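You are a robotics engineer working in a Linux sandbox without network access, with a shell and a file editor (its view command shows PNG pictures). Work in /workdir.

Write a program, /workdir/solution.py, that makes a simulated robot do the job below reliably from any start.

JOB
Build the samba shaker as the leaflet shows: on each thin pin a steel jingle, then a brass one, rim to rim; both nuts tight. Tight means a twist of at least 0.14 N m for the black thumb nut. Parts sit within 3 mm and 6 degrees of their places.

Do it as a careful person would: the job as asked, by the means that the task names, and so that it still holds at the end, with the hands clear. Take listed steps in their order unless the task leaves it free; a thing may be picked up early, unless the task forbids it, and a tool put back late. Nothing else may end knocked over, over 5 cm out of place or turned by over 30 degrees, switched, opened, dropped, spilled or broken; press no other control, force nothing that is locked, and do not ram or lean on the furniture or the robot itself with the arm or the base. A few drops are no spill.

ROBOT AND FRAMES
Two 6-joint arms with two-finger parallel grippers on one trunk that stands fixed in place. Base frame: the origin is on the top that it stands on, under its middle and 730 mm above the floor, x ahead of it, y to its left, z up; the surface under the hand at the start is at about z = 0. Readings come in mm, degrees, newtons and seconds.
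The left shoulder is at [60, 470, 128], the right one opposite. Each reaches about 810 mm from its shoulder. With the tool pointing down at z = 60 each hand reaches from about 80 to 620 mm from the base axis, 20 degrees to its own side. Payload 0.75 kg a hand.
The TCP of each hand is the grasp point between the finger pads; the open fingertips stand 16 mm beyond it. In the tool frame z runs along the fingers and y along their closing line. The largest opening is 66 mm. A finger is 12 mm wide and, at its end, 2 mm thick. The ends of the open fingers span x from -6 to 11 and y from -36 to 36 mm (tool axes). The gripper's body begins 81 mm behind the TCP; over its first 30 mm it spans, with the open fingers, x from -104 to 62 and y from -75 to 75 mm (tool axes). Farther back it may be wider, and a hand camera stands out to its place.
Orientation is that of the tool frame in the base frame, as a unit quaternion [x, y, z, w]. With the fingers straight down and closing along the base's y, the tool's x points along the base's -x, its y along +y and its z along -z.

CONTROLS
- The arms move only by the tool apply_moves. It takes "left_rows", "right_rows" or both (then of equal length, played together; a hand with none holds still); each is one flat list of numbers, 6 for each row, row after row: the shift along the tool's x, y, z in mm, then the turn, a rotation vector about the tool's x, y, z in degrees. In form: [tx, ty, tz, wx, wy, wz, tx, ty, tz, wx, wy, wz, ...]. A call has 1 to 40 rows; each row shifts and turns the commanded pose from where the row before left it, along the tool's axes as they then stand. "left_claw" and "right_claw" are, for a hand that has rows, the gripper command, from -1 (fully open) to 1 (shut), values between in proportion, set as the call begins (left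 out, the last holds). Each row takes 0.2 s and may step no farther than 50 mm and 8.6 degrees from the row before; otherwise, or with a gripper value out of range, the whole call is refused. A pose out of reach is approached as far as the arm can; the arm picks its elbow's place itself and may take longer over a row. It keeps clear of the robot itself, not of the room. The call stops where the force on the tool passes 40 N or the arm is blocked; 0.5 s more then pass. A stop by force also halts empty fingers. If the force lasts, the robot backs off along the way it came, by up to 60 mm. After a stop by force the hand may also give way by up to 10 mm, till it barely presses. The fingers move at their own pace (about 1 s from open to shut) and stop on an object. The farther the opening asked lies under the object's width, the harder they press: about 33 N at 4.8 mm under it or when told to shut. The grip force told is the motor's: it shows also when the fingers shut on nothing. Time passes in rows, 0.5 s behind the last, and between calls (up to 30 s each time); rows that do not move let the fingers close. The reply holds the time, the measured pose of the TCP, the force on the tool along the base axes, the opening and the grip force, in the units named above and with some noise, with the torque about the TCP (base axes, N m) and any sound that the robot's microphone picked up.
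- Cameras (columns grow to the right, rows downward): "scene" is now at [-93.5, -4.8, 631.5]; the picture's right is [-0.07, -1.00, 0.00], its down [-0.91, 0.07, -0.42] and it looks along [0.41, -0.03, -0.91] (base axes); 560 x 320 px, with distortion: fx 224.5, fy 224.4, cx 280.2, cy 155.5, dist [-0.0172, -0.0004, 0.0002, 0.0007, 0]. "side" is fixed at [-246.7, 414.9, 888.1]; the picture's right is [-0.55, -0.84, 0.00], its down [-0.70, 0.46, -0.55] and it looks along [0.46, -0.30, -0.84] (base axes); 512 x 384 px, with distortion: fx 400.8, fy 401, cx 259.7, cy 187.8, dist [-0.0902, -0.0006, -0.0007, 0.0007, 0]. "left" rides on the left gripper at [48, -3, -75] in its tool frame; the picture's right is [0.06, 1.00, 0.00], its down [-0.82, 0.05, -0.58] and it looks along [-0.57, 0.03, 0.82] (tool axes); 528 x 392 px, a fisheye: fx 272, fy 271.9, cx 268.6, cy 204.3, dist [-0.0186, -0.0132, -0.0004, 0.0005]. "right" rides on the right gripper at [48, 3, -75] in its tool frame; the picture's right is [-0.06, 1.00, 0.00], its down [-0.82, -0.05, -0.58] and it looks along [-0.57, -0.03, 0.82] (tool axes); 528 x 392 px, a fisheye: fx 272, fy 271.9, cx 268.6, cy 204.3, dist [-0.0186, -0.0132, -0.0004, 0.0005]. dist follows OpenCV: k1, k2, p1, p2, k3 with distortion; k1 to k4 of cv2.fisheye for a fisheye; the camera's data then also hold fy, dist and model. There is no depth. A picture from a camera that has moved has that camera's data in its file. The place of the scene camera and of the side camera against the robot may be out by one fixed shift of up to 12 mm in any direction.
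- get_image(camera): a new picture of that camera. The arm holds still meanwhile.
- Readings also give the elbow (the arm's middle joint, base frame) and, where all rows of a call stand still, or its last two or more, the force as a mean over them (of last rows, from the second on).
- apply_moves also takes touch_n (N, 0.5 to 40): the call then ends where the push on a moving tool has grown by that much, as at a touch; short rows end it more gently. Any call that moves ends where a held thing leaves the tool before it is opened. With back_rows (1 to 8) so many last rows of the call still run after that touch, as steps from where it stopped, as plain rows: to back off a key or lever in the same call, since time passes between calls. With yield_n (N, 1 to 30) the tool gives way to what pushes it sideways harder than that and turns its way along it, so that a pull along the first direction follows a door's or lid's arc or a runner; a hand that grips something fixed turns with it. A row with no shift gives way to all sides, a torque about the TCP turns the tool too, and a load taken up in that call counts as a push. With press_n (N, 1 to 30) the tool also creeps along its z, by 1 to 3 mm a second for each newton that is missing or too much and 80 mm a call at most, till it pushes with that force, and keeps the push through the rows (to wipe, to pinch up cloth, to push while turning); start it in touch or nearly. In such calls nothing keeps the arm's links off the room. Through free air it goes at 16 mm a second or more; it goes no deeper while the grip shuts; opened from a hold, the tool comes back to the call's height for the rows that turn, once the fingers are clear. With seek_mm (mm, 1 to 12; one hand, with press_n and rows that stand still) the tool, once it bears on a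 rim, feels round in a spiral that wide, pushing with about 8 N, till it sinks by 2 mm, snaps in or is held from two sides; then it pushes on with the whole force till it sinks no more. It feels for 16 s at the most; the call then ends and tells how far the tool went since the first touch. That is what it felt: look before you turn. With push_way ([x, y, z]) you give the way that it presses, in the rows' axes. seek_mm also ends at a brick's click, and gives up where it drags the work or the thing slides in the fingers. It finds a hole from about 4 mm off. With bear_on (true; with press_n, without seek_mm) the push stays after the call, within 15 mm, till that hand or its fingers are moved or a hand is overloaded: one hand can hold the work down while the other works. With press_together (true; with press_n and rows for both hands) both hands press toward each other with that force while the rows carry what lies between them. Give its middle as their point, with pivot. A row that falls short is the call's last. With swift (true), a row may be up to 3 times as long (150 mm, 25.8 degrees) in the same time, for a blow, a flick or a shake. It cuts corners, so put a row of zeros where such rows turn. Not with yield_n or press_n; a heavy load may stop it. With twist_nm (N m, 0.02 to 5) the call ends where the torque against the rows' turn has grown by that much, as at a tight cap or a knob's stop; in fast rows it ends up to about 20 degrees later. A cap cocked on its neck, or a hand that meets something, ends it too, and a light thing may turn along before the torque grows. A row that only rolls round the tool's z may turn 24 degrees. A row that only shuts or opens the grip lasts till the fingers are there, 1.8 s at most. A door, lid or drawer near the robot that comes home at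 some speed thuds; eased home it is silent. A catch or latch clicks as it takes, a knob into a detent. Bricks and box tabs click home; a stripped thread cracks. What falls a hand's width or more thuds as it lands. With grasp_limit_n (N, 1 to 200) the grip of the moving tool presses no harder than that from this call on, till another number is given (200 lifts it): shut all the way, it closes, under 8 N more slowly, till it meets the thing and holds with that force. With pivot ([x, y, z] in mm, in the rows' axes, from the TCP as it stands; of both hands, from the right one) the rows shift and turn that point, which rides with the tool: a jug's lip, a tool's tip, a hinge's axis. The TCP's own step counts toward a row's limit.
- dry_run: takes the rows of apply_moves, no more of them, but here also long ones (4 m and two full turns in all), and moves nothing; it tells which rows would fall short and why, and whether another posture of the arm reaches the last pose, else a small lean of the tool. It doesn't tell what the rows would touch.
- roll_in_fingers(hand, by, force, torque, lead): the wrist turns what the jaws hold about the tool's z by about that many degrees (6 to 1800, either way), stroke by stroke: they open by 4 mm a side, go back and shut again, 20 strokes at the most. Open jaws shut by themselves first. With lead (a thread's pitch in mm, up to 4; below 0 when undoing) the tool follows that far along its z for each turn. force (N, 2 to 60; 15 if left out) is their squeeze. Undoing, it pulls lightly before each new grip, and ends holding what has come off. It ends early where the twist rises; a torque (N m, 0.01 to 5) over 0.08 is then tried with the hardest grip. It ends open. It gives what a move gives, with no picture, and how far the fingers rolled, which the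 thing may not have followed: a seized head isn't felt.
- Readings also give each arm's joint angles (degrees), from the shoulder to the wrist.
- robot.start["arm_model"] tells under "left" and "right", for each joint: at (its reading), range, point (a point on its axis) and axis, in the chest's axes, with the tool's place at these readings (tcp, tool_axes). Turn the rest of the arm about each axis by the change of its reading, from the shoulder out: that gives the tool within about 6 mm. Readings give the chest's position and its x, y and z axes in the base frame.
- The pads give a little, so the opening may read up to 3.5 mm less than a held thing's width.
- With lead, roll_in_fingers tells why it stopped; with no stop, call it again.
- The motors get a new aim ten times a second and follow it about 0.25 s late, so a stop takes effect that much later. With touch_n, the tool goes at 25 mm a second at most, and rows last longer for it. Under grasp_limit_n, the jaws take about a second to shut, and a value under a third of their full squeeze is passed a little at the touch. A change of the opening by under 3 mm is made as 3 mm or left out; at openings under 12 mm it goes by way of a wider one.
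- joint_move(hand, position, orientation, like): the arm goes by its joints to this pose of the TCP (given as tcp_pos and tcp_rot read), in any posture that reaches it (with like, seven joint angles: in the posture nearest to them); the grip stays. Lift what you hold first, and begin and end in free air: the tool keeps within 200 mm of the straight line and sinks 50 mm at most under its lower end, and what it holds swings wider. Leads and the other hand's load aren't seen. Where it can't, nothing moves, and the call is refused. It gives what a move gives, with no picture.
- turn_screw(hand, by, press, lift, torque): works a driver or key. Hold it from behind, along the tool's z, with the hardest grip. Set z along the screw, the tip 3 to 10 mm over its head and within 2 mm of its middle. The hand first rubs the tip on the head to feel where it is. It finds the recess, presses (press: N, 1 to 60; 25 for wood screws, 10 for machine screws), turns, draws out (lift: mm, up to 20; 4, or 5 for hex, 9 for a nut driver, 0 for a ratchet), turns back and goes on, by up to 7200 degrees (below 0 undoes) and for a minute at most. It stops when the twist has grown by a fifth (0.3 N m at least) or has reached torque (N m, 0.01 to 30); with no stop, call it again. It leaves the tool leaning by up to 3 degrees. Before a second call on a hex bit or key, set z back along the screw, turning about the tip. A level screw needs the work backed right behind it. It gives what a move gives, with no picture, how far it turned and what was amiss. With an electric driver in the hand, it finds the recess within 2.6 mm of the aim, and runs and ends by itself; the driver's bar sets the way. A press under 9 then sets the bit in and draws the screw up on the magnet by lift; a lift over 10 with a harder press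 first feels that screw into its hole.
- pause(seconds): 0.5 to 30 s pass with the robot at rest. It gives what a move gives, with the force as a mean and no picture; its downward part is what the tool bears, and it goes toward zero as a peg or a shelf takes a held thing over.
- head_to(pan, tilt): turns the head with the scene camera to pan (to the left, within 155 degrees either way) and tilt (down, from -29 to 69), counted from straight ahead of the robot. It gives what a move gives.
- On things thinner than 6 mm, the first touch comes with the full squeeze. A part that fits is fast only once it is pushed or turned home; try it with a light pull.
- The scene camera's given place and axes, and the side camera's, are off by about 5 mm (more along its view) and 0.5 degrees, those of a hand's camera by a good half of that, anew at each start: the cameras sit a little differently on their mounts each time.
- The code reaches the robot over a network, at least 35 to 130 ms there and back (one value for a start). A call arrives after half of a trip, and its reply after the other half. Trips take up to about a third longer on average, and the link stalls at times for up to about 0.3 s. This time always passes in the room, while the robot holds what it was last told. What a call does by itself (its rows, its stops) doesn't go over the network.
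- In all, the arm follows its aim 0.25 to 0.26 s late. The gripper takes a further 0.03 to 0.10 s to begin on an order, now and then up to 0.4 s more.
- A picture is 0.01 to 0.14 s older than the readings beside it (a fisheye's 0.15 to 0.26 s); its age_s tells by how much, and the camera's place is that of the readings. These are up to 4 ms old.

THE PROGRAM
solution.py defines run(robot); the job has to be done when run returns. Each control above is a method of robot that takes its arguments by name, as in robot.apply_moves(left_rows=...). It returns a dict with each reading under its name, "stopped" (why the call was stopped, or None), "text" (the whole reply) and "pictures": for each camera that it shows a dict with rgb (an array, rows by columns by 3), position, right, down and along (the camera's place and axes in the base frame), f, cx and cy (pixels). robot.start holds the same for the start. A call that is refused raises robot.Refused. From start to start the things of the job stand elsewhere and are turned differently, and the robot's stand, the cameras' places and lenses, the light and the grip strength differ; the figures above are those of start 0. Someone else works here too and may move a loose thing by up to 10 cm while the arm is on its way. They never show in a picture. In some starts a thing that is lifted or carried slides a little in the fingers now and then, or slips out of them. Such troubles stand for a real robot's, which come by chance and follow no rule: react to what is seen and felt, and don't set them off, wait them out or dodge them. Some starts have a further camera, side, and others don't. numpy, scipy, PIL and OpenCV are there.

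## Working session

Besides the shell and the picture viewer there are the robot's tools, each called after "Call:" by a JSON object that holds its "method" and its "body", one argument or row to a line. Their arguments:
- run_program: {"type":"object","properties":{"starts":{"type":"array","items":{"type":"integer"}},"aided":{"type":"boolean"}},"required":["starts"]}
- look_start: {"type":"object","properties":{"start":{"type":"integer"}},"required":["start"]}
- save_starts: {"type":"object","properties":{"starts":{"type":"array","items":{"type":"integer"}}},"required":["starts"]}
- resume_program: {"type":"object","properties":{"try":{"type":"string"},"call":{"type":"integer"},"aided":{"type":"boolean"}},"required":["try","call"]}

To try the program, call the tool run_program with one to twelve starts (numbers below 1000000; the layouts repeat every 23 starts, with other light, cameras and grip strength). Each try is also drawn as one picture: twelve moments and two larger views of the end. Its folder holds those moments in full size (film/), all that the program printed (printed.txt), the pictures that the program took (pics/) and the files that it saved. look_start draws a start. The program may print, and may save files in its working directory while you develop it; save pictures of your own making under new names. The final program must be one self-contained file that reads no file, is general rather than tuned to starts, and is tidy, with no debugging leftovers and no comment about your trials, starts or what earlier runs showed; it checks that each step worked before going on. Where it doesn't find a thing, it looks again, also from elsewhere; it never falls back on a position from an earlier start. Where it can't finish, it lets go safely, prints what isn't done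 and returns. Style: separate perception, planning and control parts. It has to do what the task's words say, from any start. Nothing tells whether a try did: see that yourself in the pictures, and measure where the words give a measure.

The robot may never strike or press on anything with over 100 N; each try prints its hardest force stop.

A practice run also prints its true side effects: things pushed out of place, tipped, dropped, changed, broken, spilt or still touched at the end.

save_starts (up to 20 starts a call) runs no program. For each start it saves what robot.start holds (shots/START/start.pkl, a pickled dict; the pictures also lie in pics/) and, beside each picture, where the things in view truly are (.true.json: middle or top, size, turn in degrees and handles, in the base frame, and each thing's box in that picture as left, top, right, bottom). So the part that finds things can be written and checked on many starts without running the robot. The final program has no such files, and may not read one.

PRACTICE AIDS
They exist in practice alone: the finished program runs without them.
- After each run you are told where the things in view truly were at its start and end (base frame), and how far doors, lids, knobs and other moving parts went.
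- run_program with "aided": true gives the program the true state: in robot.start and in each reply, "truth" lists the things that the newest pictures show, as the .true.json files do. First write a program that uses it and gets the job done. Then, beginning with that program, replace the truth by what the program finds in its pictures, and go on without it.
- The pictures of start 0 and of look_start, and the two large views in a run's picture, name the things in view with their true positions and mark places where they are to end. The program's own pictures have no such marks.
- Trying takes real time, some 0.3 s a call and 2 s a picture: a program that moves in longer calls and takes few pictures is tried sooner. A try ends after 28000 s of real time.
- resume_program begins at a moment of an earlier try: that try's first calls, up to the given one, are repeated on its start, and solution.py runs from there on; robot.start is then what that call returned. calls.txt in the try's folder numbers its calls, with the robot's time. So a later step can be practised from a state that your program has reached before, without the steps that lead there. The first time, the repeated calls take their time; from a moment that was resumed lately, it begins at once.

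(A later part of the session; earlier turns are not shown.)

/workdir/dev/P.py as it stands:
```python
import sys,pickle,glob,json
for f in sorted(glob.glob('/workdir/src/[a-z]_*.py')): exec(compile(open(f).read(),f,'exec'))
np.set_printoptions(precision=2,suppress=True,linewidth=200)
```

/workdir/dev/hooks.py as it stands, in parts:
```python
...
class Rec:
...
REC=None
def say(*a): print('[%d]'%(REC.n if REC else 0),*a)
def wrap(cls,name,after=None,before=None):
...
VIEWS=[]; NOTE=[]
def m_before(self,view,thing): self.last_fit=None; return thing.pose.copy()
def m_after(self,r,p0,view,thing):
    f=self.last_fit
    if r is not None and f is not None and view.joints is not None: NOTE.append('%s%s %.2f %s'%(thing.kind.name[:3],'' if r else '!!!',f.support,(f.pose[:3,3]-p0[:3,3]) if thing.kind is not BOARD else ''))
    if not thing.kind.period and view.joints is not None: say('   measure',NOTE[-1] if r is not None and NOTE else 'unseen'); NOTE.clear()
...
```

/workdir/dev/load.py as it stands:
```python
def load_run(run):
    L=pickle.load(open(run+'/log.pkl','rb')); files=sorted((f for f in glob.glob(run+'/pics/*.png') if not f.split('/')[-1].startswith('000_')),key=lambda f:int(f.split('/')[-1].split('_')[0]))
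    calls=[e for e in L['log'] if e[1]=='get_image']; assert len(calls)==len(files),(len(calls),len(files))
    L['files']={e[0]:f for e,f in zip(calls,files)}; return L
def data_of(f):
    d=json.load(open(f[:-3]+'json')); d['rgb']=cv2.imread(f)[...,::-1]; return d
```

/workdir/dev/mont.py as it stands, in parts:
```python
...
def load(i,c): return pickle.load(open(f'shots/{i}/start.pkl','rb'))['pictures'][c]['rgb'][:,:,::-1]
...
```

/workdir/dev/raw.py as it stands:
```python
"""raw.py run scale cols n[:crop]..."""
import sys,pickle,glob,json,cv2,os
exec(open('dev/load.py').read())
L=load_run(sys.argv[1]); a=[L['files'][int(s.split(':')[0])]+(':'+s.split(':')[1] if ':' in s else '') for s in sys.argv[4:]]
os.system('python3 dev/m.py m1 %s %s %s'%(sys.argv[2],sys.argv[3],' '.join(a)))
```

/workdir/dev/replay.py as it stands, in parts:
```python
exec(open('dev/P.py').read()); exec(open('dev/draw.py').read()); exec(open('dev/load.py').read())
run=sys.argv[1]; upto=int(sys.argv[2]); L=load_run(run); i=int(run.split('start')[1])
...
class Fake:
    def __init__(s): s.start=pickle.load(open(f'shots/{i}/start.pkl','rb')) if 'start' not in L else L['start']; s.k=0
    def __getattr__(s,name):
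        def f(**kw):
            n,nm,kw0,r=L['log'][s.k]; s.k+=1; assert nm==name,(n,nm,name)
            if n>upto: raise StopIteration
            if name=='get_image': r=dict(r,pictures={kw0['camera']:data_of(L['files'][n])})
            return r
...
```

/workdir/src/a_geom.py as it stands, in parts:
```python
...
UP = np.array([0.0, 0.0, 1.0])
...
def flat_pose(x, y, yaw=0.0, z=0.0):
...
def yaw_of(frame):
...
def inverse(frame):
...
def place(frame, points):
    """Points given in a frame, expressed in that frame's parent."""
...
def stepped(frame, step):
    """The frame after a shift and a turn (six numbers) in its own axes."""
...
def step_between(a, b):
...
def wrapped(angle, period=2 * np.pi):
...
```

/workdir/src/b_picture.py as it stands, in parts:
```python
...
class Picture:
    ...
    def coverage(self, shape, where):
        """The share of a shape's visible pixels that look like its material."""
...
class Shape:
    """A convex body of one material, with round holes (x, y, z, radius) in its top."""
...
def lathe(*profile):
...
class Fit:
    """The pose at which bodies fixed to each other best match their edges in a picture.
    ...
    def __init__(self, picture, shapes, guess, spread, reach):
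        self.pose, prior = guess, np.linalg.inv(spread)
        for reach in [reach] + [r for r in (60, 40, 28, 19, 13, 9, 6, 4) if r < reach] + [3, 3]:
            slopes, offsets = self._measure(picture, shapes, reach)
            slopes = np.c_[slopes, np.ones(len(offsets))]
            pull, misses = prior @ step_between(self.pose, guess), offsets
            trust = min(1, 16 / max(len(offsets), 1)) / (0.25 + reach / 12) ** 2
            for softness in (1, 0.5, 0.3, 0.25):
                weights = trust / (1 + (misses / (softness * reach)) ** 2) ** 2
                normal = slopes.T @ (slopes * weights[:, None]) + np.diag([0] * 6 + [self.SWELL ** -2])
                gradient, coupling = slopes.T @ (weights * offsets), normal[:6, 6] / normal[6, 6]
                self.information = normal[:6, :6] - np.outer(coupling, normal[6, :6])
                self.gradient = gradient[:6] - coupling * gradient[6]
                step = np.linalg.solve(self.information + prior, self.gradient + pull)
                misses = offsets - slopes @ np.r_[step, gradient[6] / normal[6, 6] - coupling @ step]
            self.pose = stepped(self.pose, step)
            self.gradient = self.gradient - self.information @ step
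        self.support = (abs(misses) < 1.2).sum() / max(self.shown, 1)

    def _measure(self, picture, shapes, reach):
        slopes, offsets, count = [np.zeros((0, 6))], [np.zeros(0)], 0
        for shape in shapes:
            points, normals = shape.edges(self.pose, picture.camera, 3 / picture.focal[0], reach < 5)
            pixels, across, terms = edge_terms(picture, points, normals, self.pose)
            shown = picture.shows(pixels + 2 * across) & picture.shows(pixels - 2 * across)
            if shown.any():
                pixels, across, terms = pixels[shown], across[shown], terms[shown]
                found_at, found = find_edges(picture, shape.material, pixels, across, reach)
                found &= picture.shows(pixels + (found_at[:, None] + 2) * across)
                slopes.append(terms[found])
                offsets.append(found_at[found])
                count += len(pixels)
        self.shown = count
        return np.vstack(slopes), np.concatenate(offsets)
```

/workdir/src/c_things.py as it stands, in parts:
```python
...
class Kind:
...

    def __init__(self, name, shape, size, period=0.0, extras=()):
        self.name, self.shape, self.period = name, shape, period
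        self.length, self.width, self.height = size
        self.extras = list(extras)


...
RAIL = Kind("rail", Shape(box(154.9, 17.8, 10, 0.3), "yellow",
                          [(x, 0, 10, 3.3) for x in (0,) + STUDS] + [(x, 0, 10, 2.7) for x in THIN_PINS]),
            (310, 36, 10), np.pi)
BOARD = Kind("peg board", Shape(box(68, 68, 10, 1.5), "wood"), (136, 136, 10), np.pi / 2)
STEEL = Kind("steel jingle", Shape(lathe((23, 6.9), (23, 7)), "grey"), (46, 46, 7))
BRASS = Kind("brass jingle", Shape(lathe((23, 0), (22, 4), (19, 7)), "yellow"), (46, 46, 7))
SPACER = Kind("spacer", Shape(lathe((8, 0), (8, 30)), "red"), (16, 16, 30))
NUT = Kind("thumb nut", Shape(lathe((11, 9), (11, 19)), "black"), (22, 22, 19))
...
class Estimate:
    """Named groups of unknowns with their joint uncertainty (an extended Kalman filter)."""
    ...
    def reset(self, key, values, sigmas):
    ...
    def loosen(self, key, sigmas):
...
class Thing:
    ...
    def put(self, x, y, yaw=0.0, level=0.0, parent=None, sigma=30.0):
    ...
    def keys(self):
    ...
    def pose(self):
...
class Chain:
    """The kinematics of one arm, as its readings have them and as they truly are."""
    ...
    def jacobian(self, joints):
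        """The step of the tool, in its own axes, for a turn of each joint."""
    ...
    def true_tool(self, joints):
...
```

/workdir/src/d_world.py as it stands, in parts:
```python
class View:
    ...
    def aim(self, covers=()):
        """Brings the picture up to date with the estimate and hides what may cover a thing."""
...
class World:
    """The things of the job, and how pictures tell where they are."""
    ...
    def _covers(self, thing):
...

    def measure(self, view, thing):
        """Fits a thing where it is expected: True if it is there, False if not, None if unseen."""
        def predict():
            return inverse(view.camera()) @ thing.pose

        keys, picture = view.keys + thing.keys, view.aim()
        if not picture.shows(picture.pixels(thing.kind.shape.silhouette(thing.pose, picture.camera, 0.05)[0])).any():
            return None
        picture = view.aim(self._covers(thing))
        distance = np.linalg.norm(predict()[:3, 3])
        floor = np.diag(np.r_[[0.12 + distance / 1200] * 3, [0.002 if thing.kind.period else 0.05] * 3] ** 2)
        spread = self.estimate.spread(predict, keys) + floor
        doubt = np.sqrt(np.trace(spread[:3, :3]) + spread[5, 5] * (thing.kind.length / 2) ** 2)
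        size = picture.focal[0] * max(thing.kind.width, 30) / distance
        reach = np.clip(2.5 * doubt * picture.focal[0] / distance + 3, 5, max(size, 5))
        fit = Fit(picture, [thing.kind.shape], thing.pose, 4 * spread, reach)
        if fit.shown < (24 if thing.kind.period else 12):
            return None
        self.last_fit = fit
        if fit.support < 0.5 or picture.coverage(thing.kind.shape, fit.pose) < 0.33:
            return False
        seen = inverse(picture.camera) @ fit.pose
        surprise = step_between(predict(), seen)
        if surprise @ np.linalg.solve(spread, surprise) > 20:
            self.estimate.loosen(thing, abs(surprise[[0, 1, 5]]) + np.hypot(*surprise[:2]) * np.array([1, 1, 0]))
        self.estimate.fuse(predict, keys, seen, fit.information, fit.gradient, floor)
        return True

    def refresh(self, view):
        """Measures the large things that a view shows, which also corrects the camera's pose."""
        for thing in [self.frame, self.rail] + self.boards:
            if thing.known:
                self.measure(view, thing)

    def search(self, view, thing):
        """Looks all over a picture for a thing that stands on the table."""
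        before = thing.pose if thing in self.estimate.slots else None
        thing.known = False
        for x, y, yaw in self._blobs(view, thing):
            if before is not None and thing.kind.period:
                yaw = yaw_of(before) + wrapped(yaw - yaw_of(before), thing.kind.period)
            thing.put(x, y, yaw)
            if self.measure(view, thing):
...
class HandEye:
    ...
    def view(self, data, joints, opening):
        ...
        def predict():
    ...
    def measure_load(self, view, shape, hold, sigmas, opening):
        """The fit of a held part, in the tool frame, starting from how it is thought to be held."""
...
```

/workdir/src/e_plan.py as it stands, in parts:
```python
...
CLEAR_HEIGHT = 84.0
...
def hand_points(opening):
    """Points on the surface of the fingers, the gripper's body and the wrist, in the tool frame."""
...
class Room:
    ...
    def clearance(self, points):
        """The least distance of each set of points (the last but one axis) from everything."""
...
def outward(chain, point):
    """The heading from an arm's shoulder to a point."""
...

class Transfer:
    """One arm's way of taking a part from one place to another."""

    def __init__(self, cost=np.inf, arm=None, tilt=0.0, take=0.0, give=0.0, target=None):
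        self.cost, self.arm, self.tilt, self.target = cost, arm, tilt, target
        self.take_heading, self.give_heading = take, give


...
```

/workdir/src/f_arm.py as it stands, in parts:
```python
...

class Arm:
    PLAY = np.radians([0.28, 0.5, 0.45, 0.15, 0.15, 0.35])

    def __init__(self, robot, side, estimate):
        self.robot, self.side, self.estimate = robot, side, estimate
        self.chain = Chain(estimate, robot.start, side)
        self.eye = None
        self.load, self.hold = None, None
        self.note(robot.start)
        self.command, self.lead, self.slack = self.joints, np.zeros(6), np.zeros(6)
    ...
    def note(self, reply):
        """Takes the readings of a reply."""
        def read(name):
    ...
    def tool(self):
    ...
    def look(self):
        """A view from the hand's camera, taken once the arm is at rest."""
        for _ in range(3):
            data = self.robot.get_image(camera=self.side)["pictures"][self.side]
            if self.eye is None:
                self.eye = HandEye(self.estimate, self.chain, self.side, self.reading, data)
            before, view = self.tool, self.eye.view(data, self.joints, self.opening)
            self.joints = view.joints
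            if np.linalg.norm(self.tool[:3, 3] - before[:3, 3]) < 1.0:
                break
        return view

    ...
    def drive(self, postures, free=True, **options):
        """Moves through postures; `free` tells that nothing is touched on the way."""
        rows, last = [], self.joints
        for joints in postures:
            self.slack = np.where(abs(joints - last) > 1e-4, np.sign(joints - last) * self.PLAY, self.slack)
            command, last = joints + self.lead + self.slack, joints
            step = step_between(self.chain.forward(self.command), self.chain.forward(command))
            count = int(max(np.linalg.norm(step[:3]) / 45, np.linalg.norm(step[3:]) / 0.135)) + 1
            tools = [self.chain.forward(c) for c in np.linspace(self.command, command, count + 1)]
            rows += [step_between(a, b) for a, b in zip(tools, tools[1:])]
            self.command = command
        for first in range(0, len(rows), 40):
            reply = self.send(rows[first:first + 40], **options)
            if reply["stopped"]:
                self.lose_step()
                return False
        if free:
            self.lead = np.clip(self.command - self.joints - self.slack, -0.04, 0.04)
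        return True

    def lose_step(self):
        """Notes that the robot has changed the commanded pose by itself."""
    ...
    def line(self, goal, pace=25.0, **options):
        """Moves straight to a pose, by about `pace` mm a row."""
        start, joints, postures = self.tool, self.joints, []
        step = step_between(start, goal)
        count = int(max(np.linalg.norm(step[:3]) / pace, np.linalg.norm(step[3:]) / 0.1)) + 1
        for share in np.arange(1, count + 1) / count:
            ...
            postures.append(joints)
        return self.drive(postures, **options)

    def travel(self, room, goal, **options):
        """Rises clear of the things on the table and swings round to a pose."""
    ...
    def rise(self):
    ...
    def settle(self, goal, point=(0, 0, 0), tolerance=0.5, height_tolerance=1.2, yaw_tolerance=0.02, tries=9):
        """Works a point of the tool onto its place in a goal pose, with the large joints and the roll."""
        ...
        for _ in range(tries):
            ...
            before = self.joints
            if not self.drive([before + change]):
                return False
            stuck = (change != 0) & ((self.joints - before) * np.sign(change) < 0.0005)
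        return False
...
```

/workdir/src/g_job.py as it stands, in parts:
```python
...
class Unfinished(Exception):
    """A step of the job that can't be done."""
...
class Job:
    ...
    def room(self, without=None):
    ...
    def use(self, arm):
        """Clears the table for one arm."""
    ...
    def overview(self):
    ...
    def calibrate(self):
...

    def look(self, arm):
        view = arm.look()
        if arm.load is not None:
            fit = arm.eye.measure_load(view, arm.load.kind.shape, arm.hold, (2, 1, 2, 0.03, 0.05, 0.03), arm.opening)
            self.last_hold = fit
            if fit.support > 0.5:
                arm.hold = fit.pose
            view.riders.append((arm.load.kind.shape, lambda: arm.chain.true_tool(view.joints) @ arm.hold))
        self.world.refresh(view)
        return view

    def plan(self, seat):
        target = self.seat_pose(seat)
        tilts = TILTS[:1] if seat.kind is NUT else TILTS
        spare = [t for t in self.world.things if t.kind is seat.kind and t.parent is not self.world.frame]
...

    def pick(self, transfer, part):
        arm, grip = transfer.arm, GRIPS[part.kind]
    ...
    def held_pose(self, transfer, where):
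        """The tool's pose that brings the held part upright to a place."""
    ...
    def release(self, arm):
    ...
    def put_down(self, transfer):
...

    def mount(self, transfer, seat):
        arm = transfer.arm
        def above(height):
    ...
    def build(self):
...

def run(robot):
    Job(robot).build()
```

View /workdir/view/m1.png

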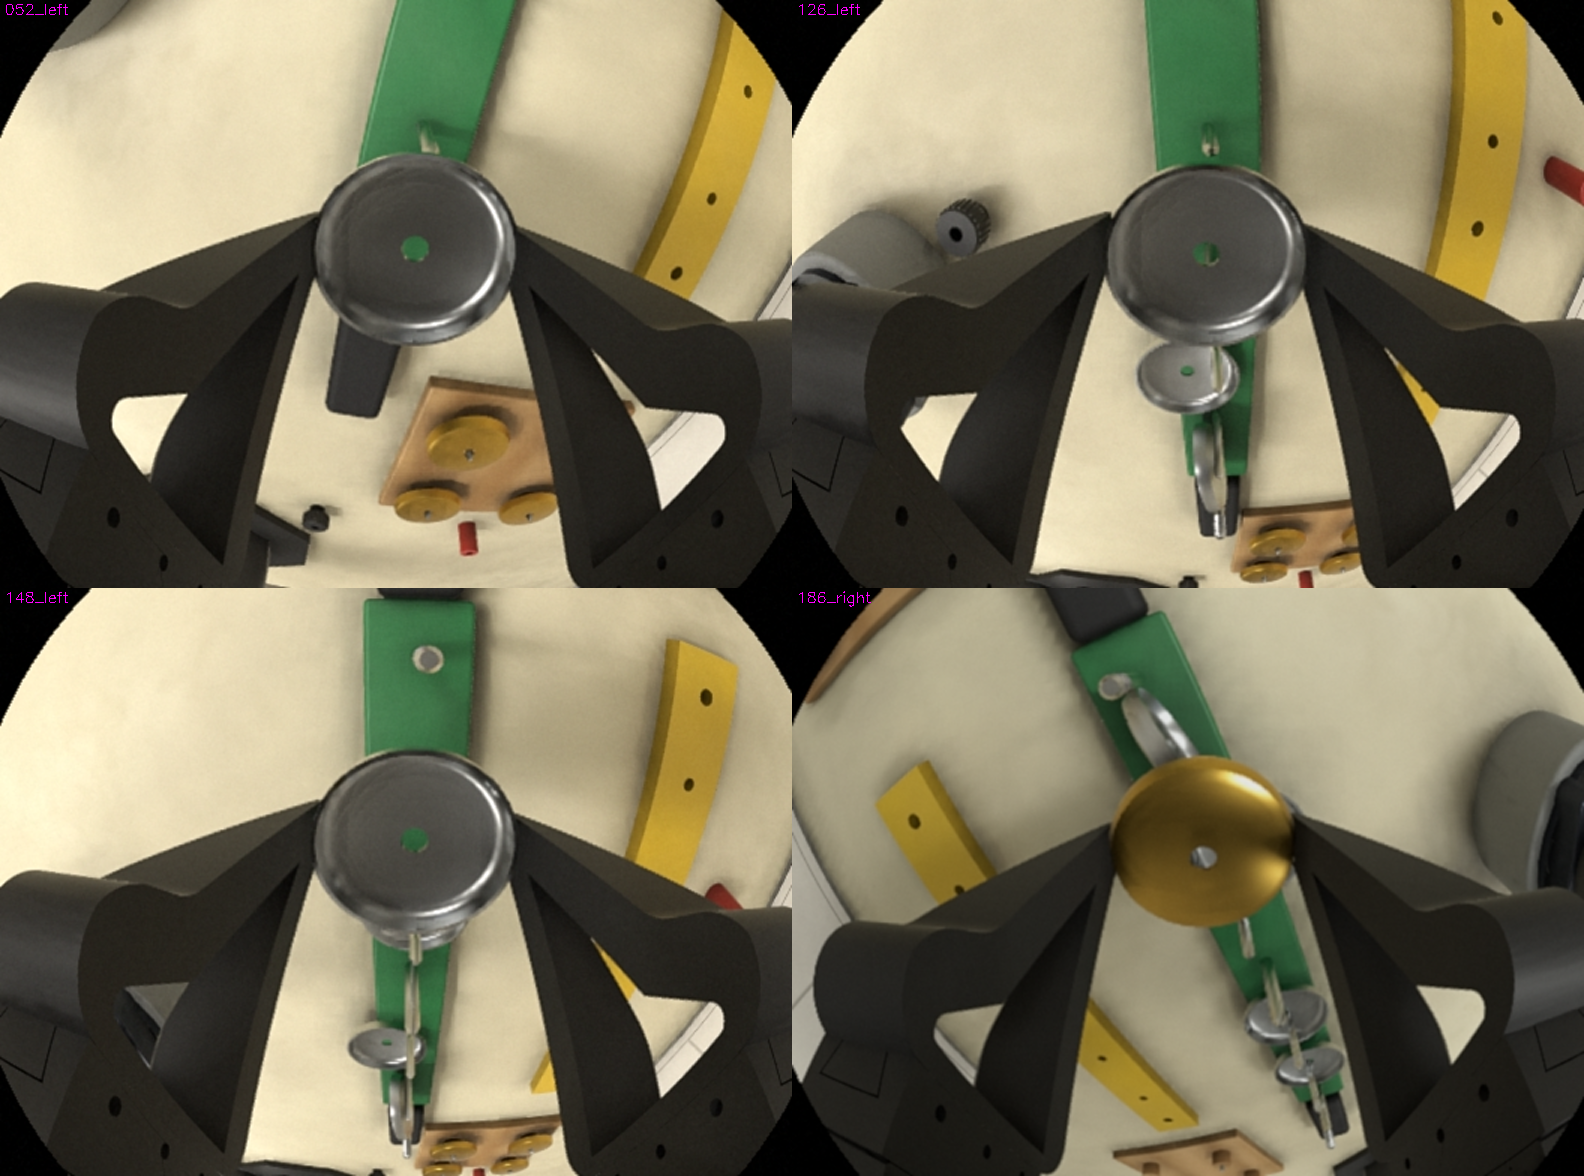

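```bash
cd /workdir && cat > dev/collect.py <<'EOF'
exec(open('dev/P.py').read()); exec(open('dev/draw.py').read()); exec(open('dev/load.py').read())
run=sys.argv[1]; L=load_run(run); i=int(run.split('start')[1])
m0=World.measure; OBS=[]; seen_ids={}
def m(self,view,thing,*a,**k):
    self.last_fit=None; r=m0(self,view,thing,*a,**k); f=self.last_fit
    if r and view.joints is not None and thing.kind.period and f.support>0.7:
        if not hasattr(view,'n'): view.n=R.k
        seen_ids[(view.n,self.everything.index(thing))]=dict(n=view.n,side=view.keys[0][0],joints=view.joints,thing=self.everything.index(thing),seen=inverse(view.picture.camera)@f.pose,A=f.information,b=f.gradient,shown=f.shown,support=f.support,pose=thing.pose)
    return r
World.measure=m
class Fake:
    def __init__(s): s.start=pickle.load(open(f'shots/{i}/start.pkl','rb')); s.k=0
    def __getattr__(s,name):
        def f(**kw):
            if s.k>=len(L['log']): raise StopIteration
            n,nm,kw0,r=L['log'][s.k]; s.k+=1
            if nm!=name: print('diverged',n); raise StopIteration
            if name=='get_image': r=dict(r,pictures={kw0['camera']:data_of(L['files'][n])})
            return r
        return f
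R=Fake(); job=Job(R)
try: job.build()
except (StopIteration,Unfinished): pass
pickle.dump(dict(obs=list(seen_ids.values()),mounts={a.side:a.eye.told_mount for a in job.arms},mount={a.side:job.world.estimate[a.eye.key] for a in job.arms},start={k:v for k,v in R.start.items() if k!='pictures'}),open('/tmp/obs.pkl','wb'))
print(len(seen_ids),R.k)
EOF
python3 dev/collect.py runs/008_start0; head -32 runs/008_start0/calls.txt | cut -c1-150; python3 - <<'EOF'
import pickle
L=pickle.load(open('/workdir/runs/008_start0/log.pkl','rb'))
for e in L['log'][6:10]: print(e[0],e[1],{k:v for k,v in e[3].items() if k!='text' and not k.startswith('right')})
EOF
```

```text
110 203
1 1.2 s head_to
2 2.1 s apply_moves
3 3.5 s apply_moves
4 4.3 s joint_move
5 7.9 s apply_moves
6 8.7 s joint_move
7 14.9 s apply_moves
8 15.0 s get_image
9 22.1 s apply_moves
10 22.2 s get_image
11 25.7 s apply_moves
12 25.8 s get_image
13 31.9 s apply_moves
14 32.0 s get_image
15 35.6 s apply_moves
16 35.6 s get_image
17 43.0 s apply_moves
18 49.8 s apply_moves
19 49.8 s get_image
20 53.7 s apply_moves
21 53.8 s get_image
22 59.9 s apply_moves
23 60.0 s get_image
24 60.0 s get_image
25 63.5 s apply_moves
26 63.5 s get_image
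27 72.1 s apply_moves
28 76.8 s apply_moves
29 76.8 s get_image
30 78.0 s apply_moves
31 78.1 s get_image
32 79.2 s apply_moves
7 apply_moves {'stopped': None, 't': 14.9, 'left_tcp_pos': [244.9, 598.1, 256.5], 'left_tcp_rot': [-0.295, 0.955, 0.001, -0.004], 'left_contact_force': [2.7, 1.2, 1.0], 'left_moment': [0.05, 0.03, 0.04], 'left_grip_width': 65.9, 'left_gripper_force': 0.1, 'left_joint angles': [-34.5, -24.8, 0.0, 108.9, -0.2, 96.4, -0.2], 'left_elbow': [1.2, 429.0, 424.9], 'chest position': [-0.2, -0.1, 128.2], 'chest axes': [[1.0, 0.0, 0.0], [0.0, 1.0, 0.0], [0.0, 0.0, 1.0]], 'head pan, tilt': [0.0, 62.0]}
8 get_image {'stopped': None, 'taken': ''}
9 apply_moves {'stopped': None, 't': 22.1, 'left_tcp_pos': [156.4, 188.5, 198.5], 'left_tcp_rot': [0.58, 0.815, -0.001, -0.005], 'left_contact_force': [-0.7, 3.2, -2.0], 'left_moment': [0.04, -0.01, 0.04], 'left_grip_width': 65.9, 'left_gripper_force': 0.1, 'left_joint angles': [70.8, -11.0, 0.0, 107.8, 0.4, 83.6, -0.2], 'left_elbow': [60.1, 469.0, 434.0], "left joints allow a turn about the tool's z of": [170.0, -170.0], 'chest position': [-0.2, -0.1, 128.2], 'chest axes': [[1.0, 0.0, 0.0], [0.0, 1.0, 0.0], [0.0, 0.0, 1.0]], 'head pan, tilt': [0.0, 62.0]}
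10 get_image {'stopped': None, 'taken': ''}
```

```bash
cd /workdir && cat > dev/ba3.py <<'EOF'
exec(open('dev/P.py').read())
from scipy.optimize import least_squares
D=pickle.load(open('/tmp/obs.pkl','rb')); L=pickle.load(open(sys.argv[1]+'/log.pkl','rb')); lim=int(sys.argv[2])
obs=[o for o in D['obs'] if not(o['thing']==1 and o['n']>lim) and o['shown']>60]
est=Estimate(); C={h:Chain(est,D['start'],h) for h in('left','right')}
# last row of the move before each picture
for o in obs:
    e=[x for x in L['log'] if x[0]<o['n'] and x[1]=='apply_moves' and o['side']+'_rows' in x[2]][-1]
    o['row']=np.array(e[2][o['side']+'_rows'][-6:])*np.r_[1,1,1,[np.pi/180]*3]
    o['dq']=np.linalg.solve(C[o['side']].jacobian(o['joints']),o['row'])
    w,V=np.linalg.eigh(o['A']); fl=np.diag(np.r_[[0.12+np.linalg.norm(o['seen'][:3,3])/1200]*3,[0.002]*3]**2)
    damp=np.eye(6)-o['A']@np.linalg.inv(o['A']+np.linalg.inv(fl)); A=damp@o['A']; b=damp@o['b']; A=(A+A.T)/2
    w,V=np.linalg.eigh(A); w=np.maximum(w,1e-9); o['S']=np.sqrt(w)[:,None]*V.T; o['z']=(V.T@b)/np.sqrt(w)*(w>1e-6)
things=sorted({o['thing'] for o in obs})
def solve(extra):
    est=Estimate(); C={h:Chain(est,D['start'],h) for h in('left','right')}
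    for h in C:
        est.reset((h,'drift'),0,np.full(6,1e-6)); est.reset((h,'mount'),D['mount'][h],[.4,.4,.5,.006,.006,.006])
        if 'back' in extra: est.reset((h,'back'),0,np.radians([.5]*6))
    if 'lag' in extra: est.reset('lag',0,[1.])
    for t in things:
        p=[o['pose'] for o in obs if o['thing']==t][0]; est.reset(t,(p[0,3],p[1,3],yaw_of(p)),(100,100,1))
    x0=est.values.copy(); sg=np.sqrt(np.diag(est.covariance))
    def res(x,each=False):
        est.values=x0+x*sg; out=[]
        for o in obs:
            h=o['side']; q=o['joints']
            if 'lag' in extra: q=q-est['lag']*o['dq']
            if 'back' in extra: q=q-est[(h,'back')]*np.sign(o['dq'])
            cam=C[h].true_tool(q)@stepped(D['mounts'][h],est[(h,'mount')])
            out.append(o['S']@step_between(o['seen'],inverse(cam)@flat_pose(*est[o['thing']]))-o['z'])
        return out if each else np.r_[np.concatenate(out),x]
    r=least_squares(res,np.zeros(len(x0)),loss='soft_l1',f_scale=2,max_nfev=12)
    E=res(r.x,True); print(extra,'cost %.0f'%r.cost,'median chi %.1f'%np.median([e@e for e in E]))
    for k in est.slots:
        if k in things or k[1]=='drift': continue
        print('   ',k,est[k]*np.where(abs(sg[est.slots[k]])<.15,57.3,1))
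    if len(sys.argv)>3: print([(o['n'],o['thing'],int(e@e)) for o,e in zip(obs,E)])
for ex in ([],['lag'],['lag','back']): solve(ex)
EOF
time python3 dev/ba3.py runs/008_start0 45
```

```text
[] cost 623 median chi 23.9
    ('left', 'offsets') [ 0.69 -1.13  0.19 -2.46  0.61  3.24]
    ('left', 'sag') [ 0.33  2.03  0.1  -0.06]
    ('left', 'stand') [-0.16 -2.31  1.85  0.63  0.    0.  ]
    ('right', 'offsets') [ 0.54 -0.63 -1.68 -0.91  3.17  3.13]
    ('right', 'sag') [ 1.08 -0.12 -0.02  0.19]
    ('right', 'stand') [ 0.19  2.3  -5.6   0.29  1.21  0.  ]
    ('left', 'mount') [-0.93  0.74  3.13 -0.18 -0.15 -0.34]
    ('right', 'mount') [-2.76 -2.48 -2.73 -0.44  0.    0.13]
['lag'] cost 506 median chi 14.0
    ('left', 'offsets') [ 0.16  0.06  0.28 -1.91  0.82  2.66]
    ('left', 'sag') [0.01 0.04 0.   0.  ]
    ('left', 'stand') [-0.36 -0.06  0.12  0.03 -0.04  0.  ]
    ('right', 'offsets') [-0.09  0.18 -0.   -0.49  0.73  1.86]
    ('right', 'sag') [0.04 0.02 0.   0.  ]
    ('right', 'stand') [ 0.39  0.06  0.01 -0.03  0.01  0.  ]
    ('left', 'mount') [-1.43  1.02  3.46 -0.   -0.33 -0.1 ]
    ('right', 'mount') [-2.77 -2.09 -2.35 -0.31  0.17  0.27]
    lag [0.13]
['lag', 'back'] cost 591 median chi 23.2
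    ('left', 'offsets') [-0.    0.04  0.41 -1.54  0.76  2.08]
    ('left', 'sag') [-0.01  0.05  0.    0.  ]
    ('left', 'stand') [-0.12  0.24  0.05  0.   -0.02  0.  ]
    ('right', 'offsets') [-0.09 -0.07  0.23 -0.27  0.72  2.16]
    ('right', 'sag') [-0.01  0.03  0.    0.  ]
    ('right', 'stand') [ 0.15 -0.25  0.09  0.02 -0.01  0.  ]
    ('left', 'mount') [-1.43  1.02  3.45  0.01 -0.34 -0.1 ]
    ('left', 'back') [ 0.02  0.03 -0.01  0.03  0.03 -0.02]
    ('right', 'mount') [-2.77 -2.1  -2.36 -0.31  0.17  0.27]
    ('right', 'back') [ 0.01 -0.    0.01  0.01  0.05 -0.03]
    lag [0.12]
real	1m23.862s
user	1m26.797s
sys	0m0.044s
```

```bash
cd /workdir && python3 - <<'EOF'
s=open('dev/ba3.py').read()
s=s.replace("""    r=least_squares(res,np.zeros(len(x0)),loss='soft_l1',f_scale=2,max_nfev=12)
""","""    class r: x=np.zeros(len(x0))
    for it in range(3):
        f=res(r.x); J=np.array([(res(r.x+1e-5*e)-f)/1e-5 for e in np.eye(len(x0))]).T; w=np.ones(len(f))
        for _ in range(12):
            d=-np.linalg.lstsq(J*w[:,None],f*w,rcond=None)[0]; e=f+J@d; w=(1+(e/2)**2)**-.5; w[-len(x0):]=1
        r.x=r.x+d
    r.cost=np.sum(4*np.log(1+(e/2)**2))
""")
open('dev/ba3.py','w').write(s)
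EOF
time python3 dev/ba3.py runs/008_start0 45 v | cut -c1-1500
```

```text
[] cost 810 median chi 24.6
    ('left', 'offsets') [ 0.65 -1.32  0.46 -2.55  0.72  3.41]
    ('left', 'sag') [0.56 1.74 0.14 0.  ]
    ('left', 'stand') [-0.06 -1.95  0.76  0.41 -0.06  0.  ]
    ('right', 'offsets') [ 0.59 -0.07 -2.24 -0.9   3.27  3.1 ]
    ('right', 'sag') [ 0.82 -0.08 -0.    0.1 ]
    ('right', 'stand') [ 0.09  1.93 -5.41  0.26  1.23  0.  ]
    ('left', 'mount') [-1.07  0.84  3.2  -0.26 -0.27 -0.32]
    ('right', 'mount') [-2.73 -2.42 -2.59 -0.33  0.02  0.12]
[(10, 1, 20), (10, 4, 22), (10, 3, 2), (12, 1, 115), (12, 4, 24), (14, 1, 10), (14, 4, 35), (16, 1, 50), (16, 4, 37), (19, 1, 43), (19, 4, 7), (19, 2, 15), (21, 1, 22), (21, 4, 77), (24, 1, 25), (24, 4, 33), (26, 1, 5), (26, 4, 36), (29, 3, 59), (31, 3, 30), (37, 3, 20), (39, 1, 2), (39, 4, 4), (41, 1, 1), (41, 4, 5), (41, 2, 2), (48, 4, 17), (48, 2, 2), (58, 4, 6), (61, 4, 32), (61, 3, 173), (63, 4, 8), (63, 3, 36), (72, 3, 103), (74, 4, 8), (76, 4, 30), (91, 4, 75), (91, 2, 16), (94, 3, 4), (96, 3, 25), (102, 3, 29), (104, 4, 19), (106, 4, 25), (112, 4, 60), (114, 4, 10), (114, 3, 153), (116, 4, 2), (116, 3, 68), (122, 4, 71), (124, 4, 17), (126, 4, 6), (141, 4, 27), (144, 2, 36), (147, 2, 48), (156, 2, 67), (158, 4, 213), (158, 3, 167), (160, 4, 47), (171, 4, 7), (183, 4, 10), (189, 4, 12), (196, 4, 11)]
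['lag'] cost 554 median chi 7.8
    ('left', 'offsets') [ 0.57 -0.51  0.37 -2.26  0.95  3.02]
    ('left', 'sag') [-0.1   0.57  0.2  -0.  ]
    ('left', 'stand') [-0.61 -1.51 -0.12  0.67 -0.15  0.  ]
    ('right', 'offsets') [ 0.16 -0.82 -1.03 -0.44  2.69  2.46]
    ('right', 'sag') [ 0.36  0.06 -0.01  0.28]
    ('right', 'stand') [ 0.64  1.5  -5.79 -0.03  0.86  0.  ]
    ('left', 'mount') [-1.24  0.91  3.23 -0.21 -0.21 -0.16]
    ('right', 'mount') [-2.69 -2.04 -2.26 -0.25  0.18  0.21]
    lag [0.12]
[(10, 1, 9), (10, 4, 6), (10, 3, 4), (12, 1, 1), (12, 4, 5), (14, 1, 6), (14, 4, 14), (16, 1, 6), (16, 4, 2), (19, 1, 22), (19, 4, 3), (19, 2, 7), (21, 1, 23), (21, 4, 88), (24, 1, 4), (24, 4, 7), (26, 1, 5), (26, 4, 5), (29, 3, 24), (31, 3, 28), (37, 3, 7), (39, 1, 44), (39, 4, 47), (41, 1, 1), (41, 4, 8), (41, 2, 14), (48, 4, 22), (48, 2, 45), (58, 4, 64), (61, 4, 6), (61, 3, 5), (63, 4, 6), (63, 3, 11), (72, 3, 30), (74, 4, 59), (76, 4, 11), (91, 4, 8), (91, 2, 1), (94, 3, 60), (96, 3, 28), (102, 3, 3), (104, 4, 4), (106, 4, 6), (112, 4, 3), (114, 4, 0), (114, 3, 26), (116, 4, 1), (116, 3, 24), (122, 4, 3), (124, 4, 9), (126, 4, 6), (141, 4, 24), (144, 2, 14), (147, 2, 22), (156, 2, 124), (158, 4, 24), (158, 3, 57), (160, 4, 5), (171, 4, 3), (183, 4, 5), (189, 4, 6), (196, 4, 6)]
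['lag', 'back'] cost 519 median chi 8.8
    ('left', 'offsets') [ 0.67 -0.88  0.55 -2.32  0.8   3.11]
    ('left', 'sag') [ 0.03  0.57  0.21 -0.1 ]
    ('left', 'stand') [-0.8  -1.13 -0.05  0.74 -0.04  0.  ]
    ('right', 'offsets') [ 0.13 -0.52 -0.54 -0.28  2.35  2.58]
    ('right', 'sag') [ 0.73 -0.9  -0.02 -0.15]
    ('right', 'stand') [ 0.83  1.12 -3.76  0.16  0.65  0.  ]
    ('left', 'mount') [-1.22  0.89  3.25 -0.13 -0.2  -0.16]
    ('left', 'back') [-0.04  0.02  0.    0.01  0.07  0.  ]
    ('right', 'mount') [-2.6  -2.23 -2.34 -0.16  0.18  0.14]
    ('right', 'back') [ 0.01 -0.04 -0.05  0.03  0.09 -0.28]
    lag [0.12]
[(10, 1, 7), (10, 4, 5), (10, 3, 2), (12, 1, 2), (12, 4, 4), (14, 1, 9), (14, 4, 15), (16, 1, 6), (16, 4, 3), (19, 1, 23), (19, 4, 4), (19, 2, 27), (21, 1, 20), (21, 4, 92), (24, 1, 0), (24, 4, 7), (26, 1, 2), (26, 4, 7), (29, 3, 28), (31, 3, 32), (37, 3, 15), (39, 1, 25), (39, 4, 41), (41, 1, 1), (41, 4, 10), (41, 2, 10), (48, 4, 17), (48, 2, 32), (58, 4, 99), (61, 4, 9), (61, 3, 7), (63, 4, 5), (63, 3, 10), (72, 3, 30), (74, 4, 50), (76, 4, 6), (91, 4, 6), (91, 2, 4), (94, 3, 61), (96, 3, 31), (102, 3, 1), (104, 4, 6), (106, 4, 11), (112, 4, 3), (114, 4, 0), (114, 3, 31), (116, 4, 1), (116, 3, 27), (122, 4, 2), (124, 4, 9), (126, 4, 6), (141, 4, 21), (144, 2, 8), (147, 2, 14), (156, 2, 39), (158, 4, 9), (158, 3, 8), (160, 4, 17), (171, 4, 4), (183, 4, 4), (189, 4, 3), (196, 4, 2)]
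real	0m26.407s
user	0m27.638s
sys	0m0.024s
```

```bash
cd /workdir && python3 dev/raw.py runs/008_start0 3 3 37:190,85,370,245 39:190,85,370,245 122:190,85,370,245 102:190,85,370,245 156:185,85,365,245 158:185,85,365,245
```

```text
(no output)
```

View /workdir/view/m1.png

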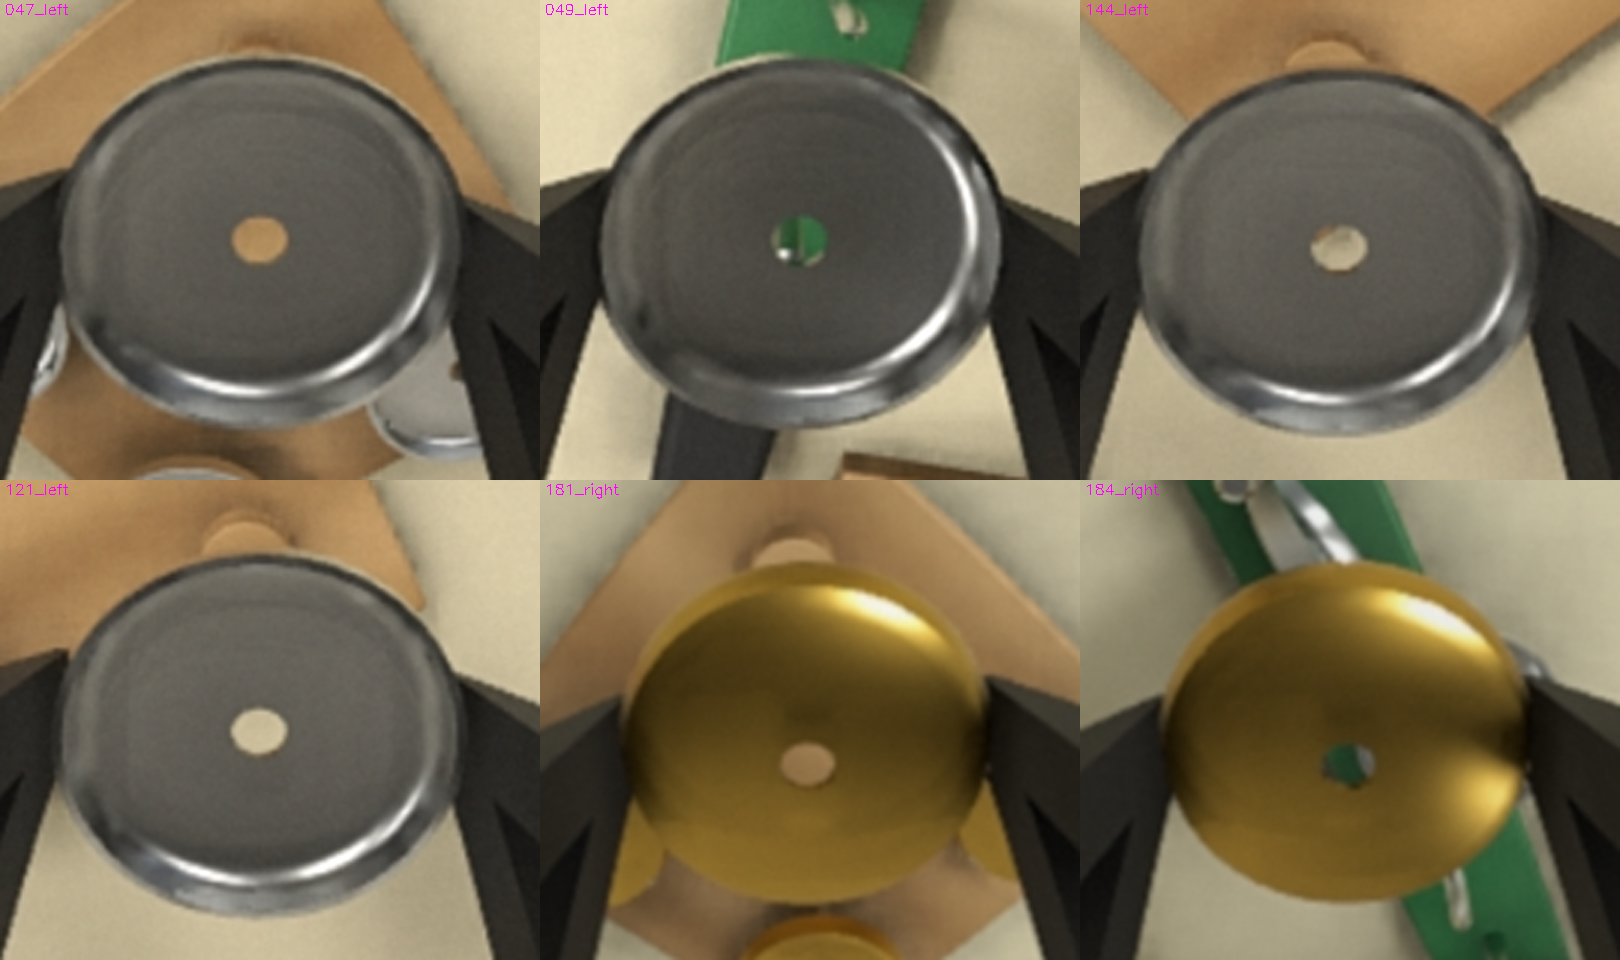

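```bash
cd /workdir && python3 - <<'EOF'
import re
def sub(f,a,b,n=1):
    s=open(f).read(); assert s.count(a)>=1,(f,a); open(f,'w').write(s.replace(a,b) if n==0 else s.replace(a,b,n))
# Fit: support of the ends
sub('src/b_picture.py',"""        self.support = (abs(misses) < 1.2).sum() / max(self.shown, 1)
""","""        matched = abs(misses) < 1.2
        self.support = matched.sum() / max(self.shown, 1)
        self.ends_matched = (matched & self._lengthwise(slopes)).sum()

    @staticmethod
    def _lengthwise(slopes):
        return abs(slopes[:, 0]) > 1.5 * abs(slopes[:, 1])
""")
sub('src/b_picture.py',"""        slopes, offsets, count = [np.zeros((0, 6))], [np.zeros(0)], 0
""","""        slopes, offsets = [np.zeros((0, 6))], [np.zeros(0)]
        self.shown = self.ends_shown = 0
""")
sub('src/b_picture.py',"""                count += len(pixels)
        self.shown = count
""","""                self.shown += len(pixels)
                self.ends_shown += self._lengthwise(terms).sum()
""")
sub('src/c_things.py','''Shape(lathe((23, 6.9), (23, 7)), "grey")''','''Shape(lathe((23, 6.9), (23, 7)), "grey", [(0, 0, 0.5, 3)])''')
sub('src/c_things.py','''(19, 7)), "yellow")''','''(19, 7)), "yellow", [(0, 0, 6.5, 3)])''')
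sub('src/d_world.py','''    def measure(self, view, thing):
        """Fits a thing where it is expected: True if it is there, False if not, None if unseen."""
''','''    def measure(self, view, thing, with_ends=False):
        """Fits a thing where it is expected: True if it is there, False if not, None if unseen."""
''')
sub('src/d_world.py','''        seen = inverse(picture.camera) @ fit.pose
        surprise = step_between(predict(), seen)
        if surprise @ np.linalg.solve(spread, surprise) > 20:
''','''        if fit.ends_shown >= 6 and fit.ends_matched < 0.35 * fit.ends_shown:
            return False
        if with_ends and fit.ends_matched < 4:
            return None
        seen = inverse(picture.camera) @ fit.pose
        surprise = step_between(predict(), seen)
        if surprise @ np.linalg.solve(spread, surprise) > 20:
            if thing.kind.period and (fit.shown < 70 or fit.support < 0.75):
                return None
''')
sub('src/d_world.py','''    def refresh(self, view):
        """Measures the large things that a view shows, which also corrects the camera's pose."""
        for thing in [self.frame, self.rail] + self.boards:
            if thing.known:
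                self.measure(view, thing)
''','''    def refresh(self, view):
        """Measures the large things that a view shows, which also corrects the camera's pose."""
        return {t: self.measure(view, t) for t in self.boards + [self.rail, self.frame] if t.known}

    def inspect(self, view, part):
        """How a part is seen to sit against its place, as a step; None if it isn't near there."""
        picture = view.aim(self._covers(part))
        spread = np.diag(np.r_[2.5, 2.5, 2, 0.08, 0.08, 0.02] ** 2)
        fit = Fit(picture, [part.kind.shape], part.pose, spread, 12)
        self.last_fit = fit
        if fit.shown >= 12 and fit.support > 0.5 and picture.coverage(part.kind.shape, fit.pose) > 0.33:
            return step_between(part.pose, fit.pose)
        return None
''')
sub('src/f_arm.py','''        for _ in range(3):
            data = self.robot''','''        for _ in range(3):
            self.note(self.robot.pause(seconds=0.5))
            data = self.robot''')
sub('src/f_arm.py',"before[:3, 3]) < 1.0:","before[:3, 3]) < 0.4:")
sub('src/f_arm.py','''            if reply["stopped"]:
                self.lose_step()
                return False
        if free:
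            self.lead = np.clip(self.command - self.joints - self.slack, -0.04, 0.04)
        return True
''','''            if reply["stopped"]:
                self.lose_step()
                raise Mishap(reply["stopped"])
        if free:
            self.lead = np.clip(self.command - self.joints - self.slack, -0.04, 0.04)
''')
sub('src/f_arm.py','''            if not self.drive([before + change]):
                return False
''','''            self.drive([before + change])
''')
sub('src/f_arm.py','return self.drive(','self.drive(',0)
sub('src/f_arm.py','''class Arm:
''','''class Mishap(Exception):
    """Something went otherwise than planned; the step can be tried again."""


class Arm:
''')
s=open('src/e_plan.py').read()
s=s.replace('''class Transfer:''','''def plan_lookout(chain, room, tool, frame):
    """The tool rolled about its axis so that the frame's bar runs across the camera's picture."""
    def cost(option):
        heading = np.arctan2(option[1, 1], option[0, 1]) - np.pi / 2
        roll = abs(wrapped(heading - outward(chain, tool[:3, 3])))
        gap = room.clearance(place(option, hand_points(46)))
        return (3 * abs(np.cos(heading - yaw_of(frame))) + 0.5 * np.linalg.norm(step_between(tool, option))
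                + 0.15 * max(0, 12 - gap) ** 2 + 10 * (roll > 2.6))

    return min((tool @ flat_pose(0, 0, angle) for angle in np.radians(np.arange(-120, 121, 10))), key=cost)


class Transfer:''')
open('src/e_plan.py','w').write(s)
s=open('src/g_job.py').read()
a=s.index('    def look(self, arm):'); b=s.index('    def plan(self, seat):')
s=s[:a]+'''    def look(self, arm):
        view = arm.look()
        if arm.load is not None:
            shape = arm.load.kind.shape
            for sigmas in ((1, 0.5, 0.5, 0.01, 0.015, 0.01), (4, 1, 4, 0.04, 0.15, 0.04)):
                fit = self.last_hold = arm.eye.measure_load(view, shape, arm.hold, sigmas, arm.opening)
                if fit.support > 0.6:
                    arm.hold = fit.pose
                    break
            view.riders.append((shape, lambda: arm.chain.true_tool(view.joints) @ arm.hold))
        view.found = self.world.refresh(view)
        return view

'''+s[b:]
a=s.index('    def mount(self, transfer, seat):')
s=s[:a]+'''    def above(self, transfer, seat, height, aside=0.0):
        where = self.world.frame.pose @ flat_pose(seat.along, aside, z=height)
        return self.held_pose(transfer, where)

    def sight_frame(self, transfer, seat):
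        arm, frame = transfer.arm, self.world.frame
        for _ in range(3):
            if seat.kind is RAIL:
                aside = 50 * np.sign(place(inverse(frame.pose), arm.chain.shoulder)[1])
                lookout = self.above(transfer, seat, CLEAR_HEIGHT, aside)
            else:
                lookout = plan_lookout(arm.chain, self.room(), self.above(transfer, seat, CLEAR_HEIGHT), frame.pose)
            arm.travel(self.room(), lookout)
            view = self.look(arm)
            if view.found.get(frame) or view.found.get(self.world.rail) and seat.kind is NUT:
                if seat.kind is RAIL:
                    for thing in self.world.things:
                        if thing.parent is frame:
                            self.world.measure(view, thing)
                return
            self.overview()
            self.use(arm)
        raise Mishap("the frame is not seen")

    def hover(self, transfer, seat):
        arm = transfer.arm
        touch = seat.pin_top - seat.kind.mouth
        arm.travel(self.room(), self.above(transfer, seat, CLEAR_HEIGHT))
        arm.line(self.above(transfer, seat, touch + 10), 12)
        self.look(arm)
        arm.line(self.above(transfer, seat, touch + 5), 4)
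        arm.settle(self.above(transfer, seat, touch + 4), place(arm.hold, UP * seat.kind.mouth), 0.45, 1.5,
                   0.003 if seat.kind is RAIL else 0.03)

    def mount(self, transfer, seat):
        arm = transfer.arm
        for attempt in range(4):
            self.sight_frame(transfer, seat)
            self.hover(transfer, seat)
            if seat.kind is NUT:
                return self.screw_on(transfer, seat)
            depth = seat.pin_top - seat.kind.mouth - 8
            arm.line(self.above(transfer, seat, depth), 3, free=False)
            if (arm.tool @ arm.hold)[2, 3] < depth + 4:
                break
            self.world.estimate.loosen(self.world.frame, (1, 1, 0.006))
        else:
            raise Unfinished(seat)
        arm.line(self.above(transfer, seat, seat.level + 2), 6, free=False)
        seat.part = self.release(arm)
        seat.part.put(seat.along, 0, level=seat.level, parent=self.world.frame, sigma=0.6)
        self.world.estimate.loosen(self.world.frame, (1, 1, 0.006))
        arm.rise()
        view = self.look(arm)
        self.world.inspect(view, seat.part)
        self.world.measure(view, seat.part)

    def fill(self, seat):
        for _ in range(5):
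            transfer, part = self.plan(seat)
            if transfer.cost == np.inf:
                break
            if not self.pick(transfer, part):
                self.overview()
            elif transfer.target[2, 3] < 1:
                self.put_down(transfer)
            else:
                self.mount(transfer, seat)
                return
        raise Unfinished(seat)

    def assemble(self):
        for seat in self.seats[:12]:
            if seat.part is None:
                self.fill(seat)
        self.overview()

    def build(self):
        self.calibrate()
        self.assemble()


def run(robot):
    Job(robot).build()
'''
s=s.replace("def pick(self, transfer, part):","def pick(self, transfer, part):")
open('src/g_job.py','w').write(s)
sub('src/c_things.py','''size, period=0.0, extras=()):
        self.name, self.shape, self.period = name, shape, period
''','''size, period=0.0, extras=(), mouth=0.0):
        self.name, self.shape, self.period, self.mouth = name, shape, period, mouth
''')
sub('src/c_things.py',"[(0, 0, 6.5, 3)]), (46, 46, 7))","[(0, 0, 6.5, 3)]), (46, 46, 7),\n             mouth=6.0)")
s=open('dev/hooks.py').read()
a=s.index('def run(robot):')
s=s[:a]+'''wrap(World,'inspect',lambda self,r,c,view,part:say('   inspect %.2f'%self.last_fit.support,None if r is None else r*[1,1,1,57.3,57.3,57.3]))
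import types
_m=types.ModuleType('sol'); sys.modules['sol']=_m
for _k,_v in list(globals().items()):
    if isinstance(_v,type) and _v.__module__==Job.__module__ or isinstance(_v,type) and _v.__module__=='sol': setattr(_m,_k,_v)
for _v in list(vars(_m).values()):
    if isinstance(_v,type): _v.__module__='sol'
KINDS={k:v for k,v in globals().items() if isinstance(v,Kind)}
class Pk(pickle.Pickler):
    def persistent_id(s,o):
        if isinstance(o,Kind): return [k for k,v in KINDS.items() if v is o][0]
        if isinstance(o,Rec): return 'robot'
        if isinstance(o,(Fit,View)): return 'none'
class Un(pickle.Unpickler):
    def persistent_load(s,k): return REC if k=='robot' else None if k=='none' else KINDS[k]
def checkpoint(job):
    for a in job.arms: a.reply=None
    with open('ck%d.pkl'%REC.n,'wb') as f: Pk(f).dump((job,REC.n))
wrap(Job,'fill',None,lambda self,seat:checkpoint(self))
def run(robot):
    global REC
    REC=Rec(robot); t0=time.time()
    try:
        if robot.start['t']>0.5:
            job,REC.n=Un(open(open('/workdir/dev/resume.txt').read().strip(),'rb')).load()
            experiment(job) if 'experiment' in globals() else job.assemble()
        else:
            job=Job(REC); job.build()
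        checkpoint(job)
    except Exception: traceback.print_exc(file=sys.stdout,limit=-3)
    say('END robot t %.0f real %.0f cpu %.0f'%(REC.t,time.time()-t0,time.process_time()))
    pickle.dump(dict(views=VIEWS,log=REC.log,start=robot.start),open('log.pkl','wb'))
'''
s=s.replace("def m_before(self,view,thing):","def m_before(self,view,thing,*a):").replace("def m_after(self,r,p0,view,thing):","def m_after(self,r,p0,view,thing,*a):")
s=s.replace("def say(*a): print(","LOG=open('log.txt','w')\ndef say(*a):\n    print('[%d]'%(REC.n if REC else 0),*a,file=LOG,flush=True)\n    if str(a[0]).startswith(('END','   STOP','   SOUND','!')): print(")
open('dev/hooks.py','w').write(s)
EOF
dev/build.sh hooks; grep -n "def say" -A3 dev/hooks.py
```

```text
1473 solution.py
20:def say(*a):
21-    print('[%d]'%(REC.n if REC else 0),*a,file=LOG,flush=True)
22-    if str(a[0]).startswith(('END','   STOP','   SOUND','!')): print('[%d]'%(REC.n if REC else 0),*a)
23-def wrap(cls,name,after=None,before=None):
```

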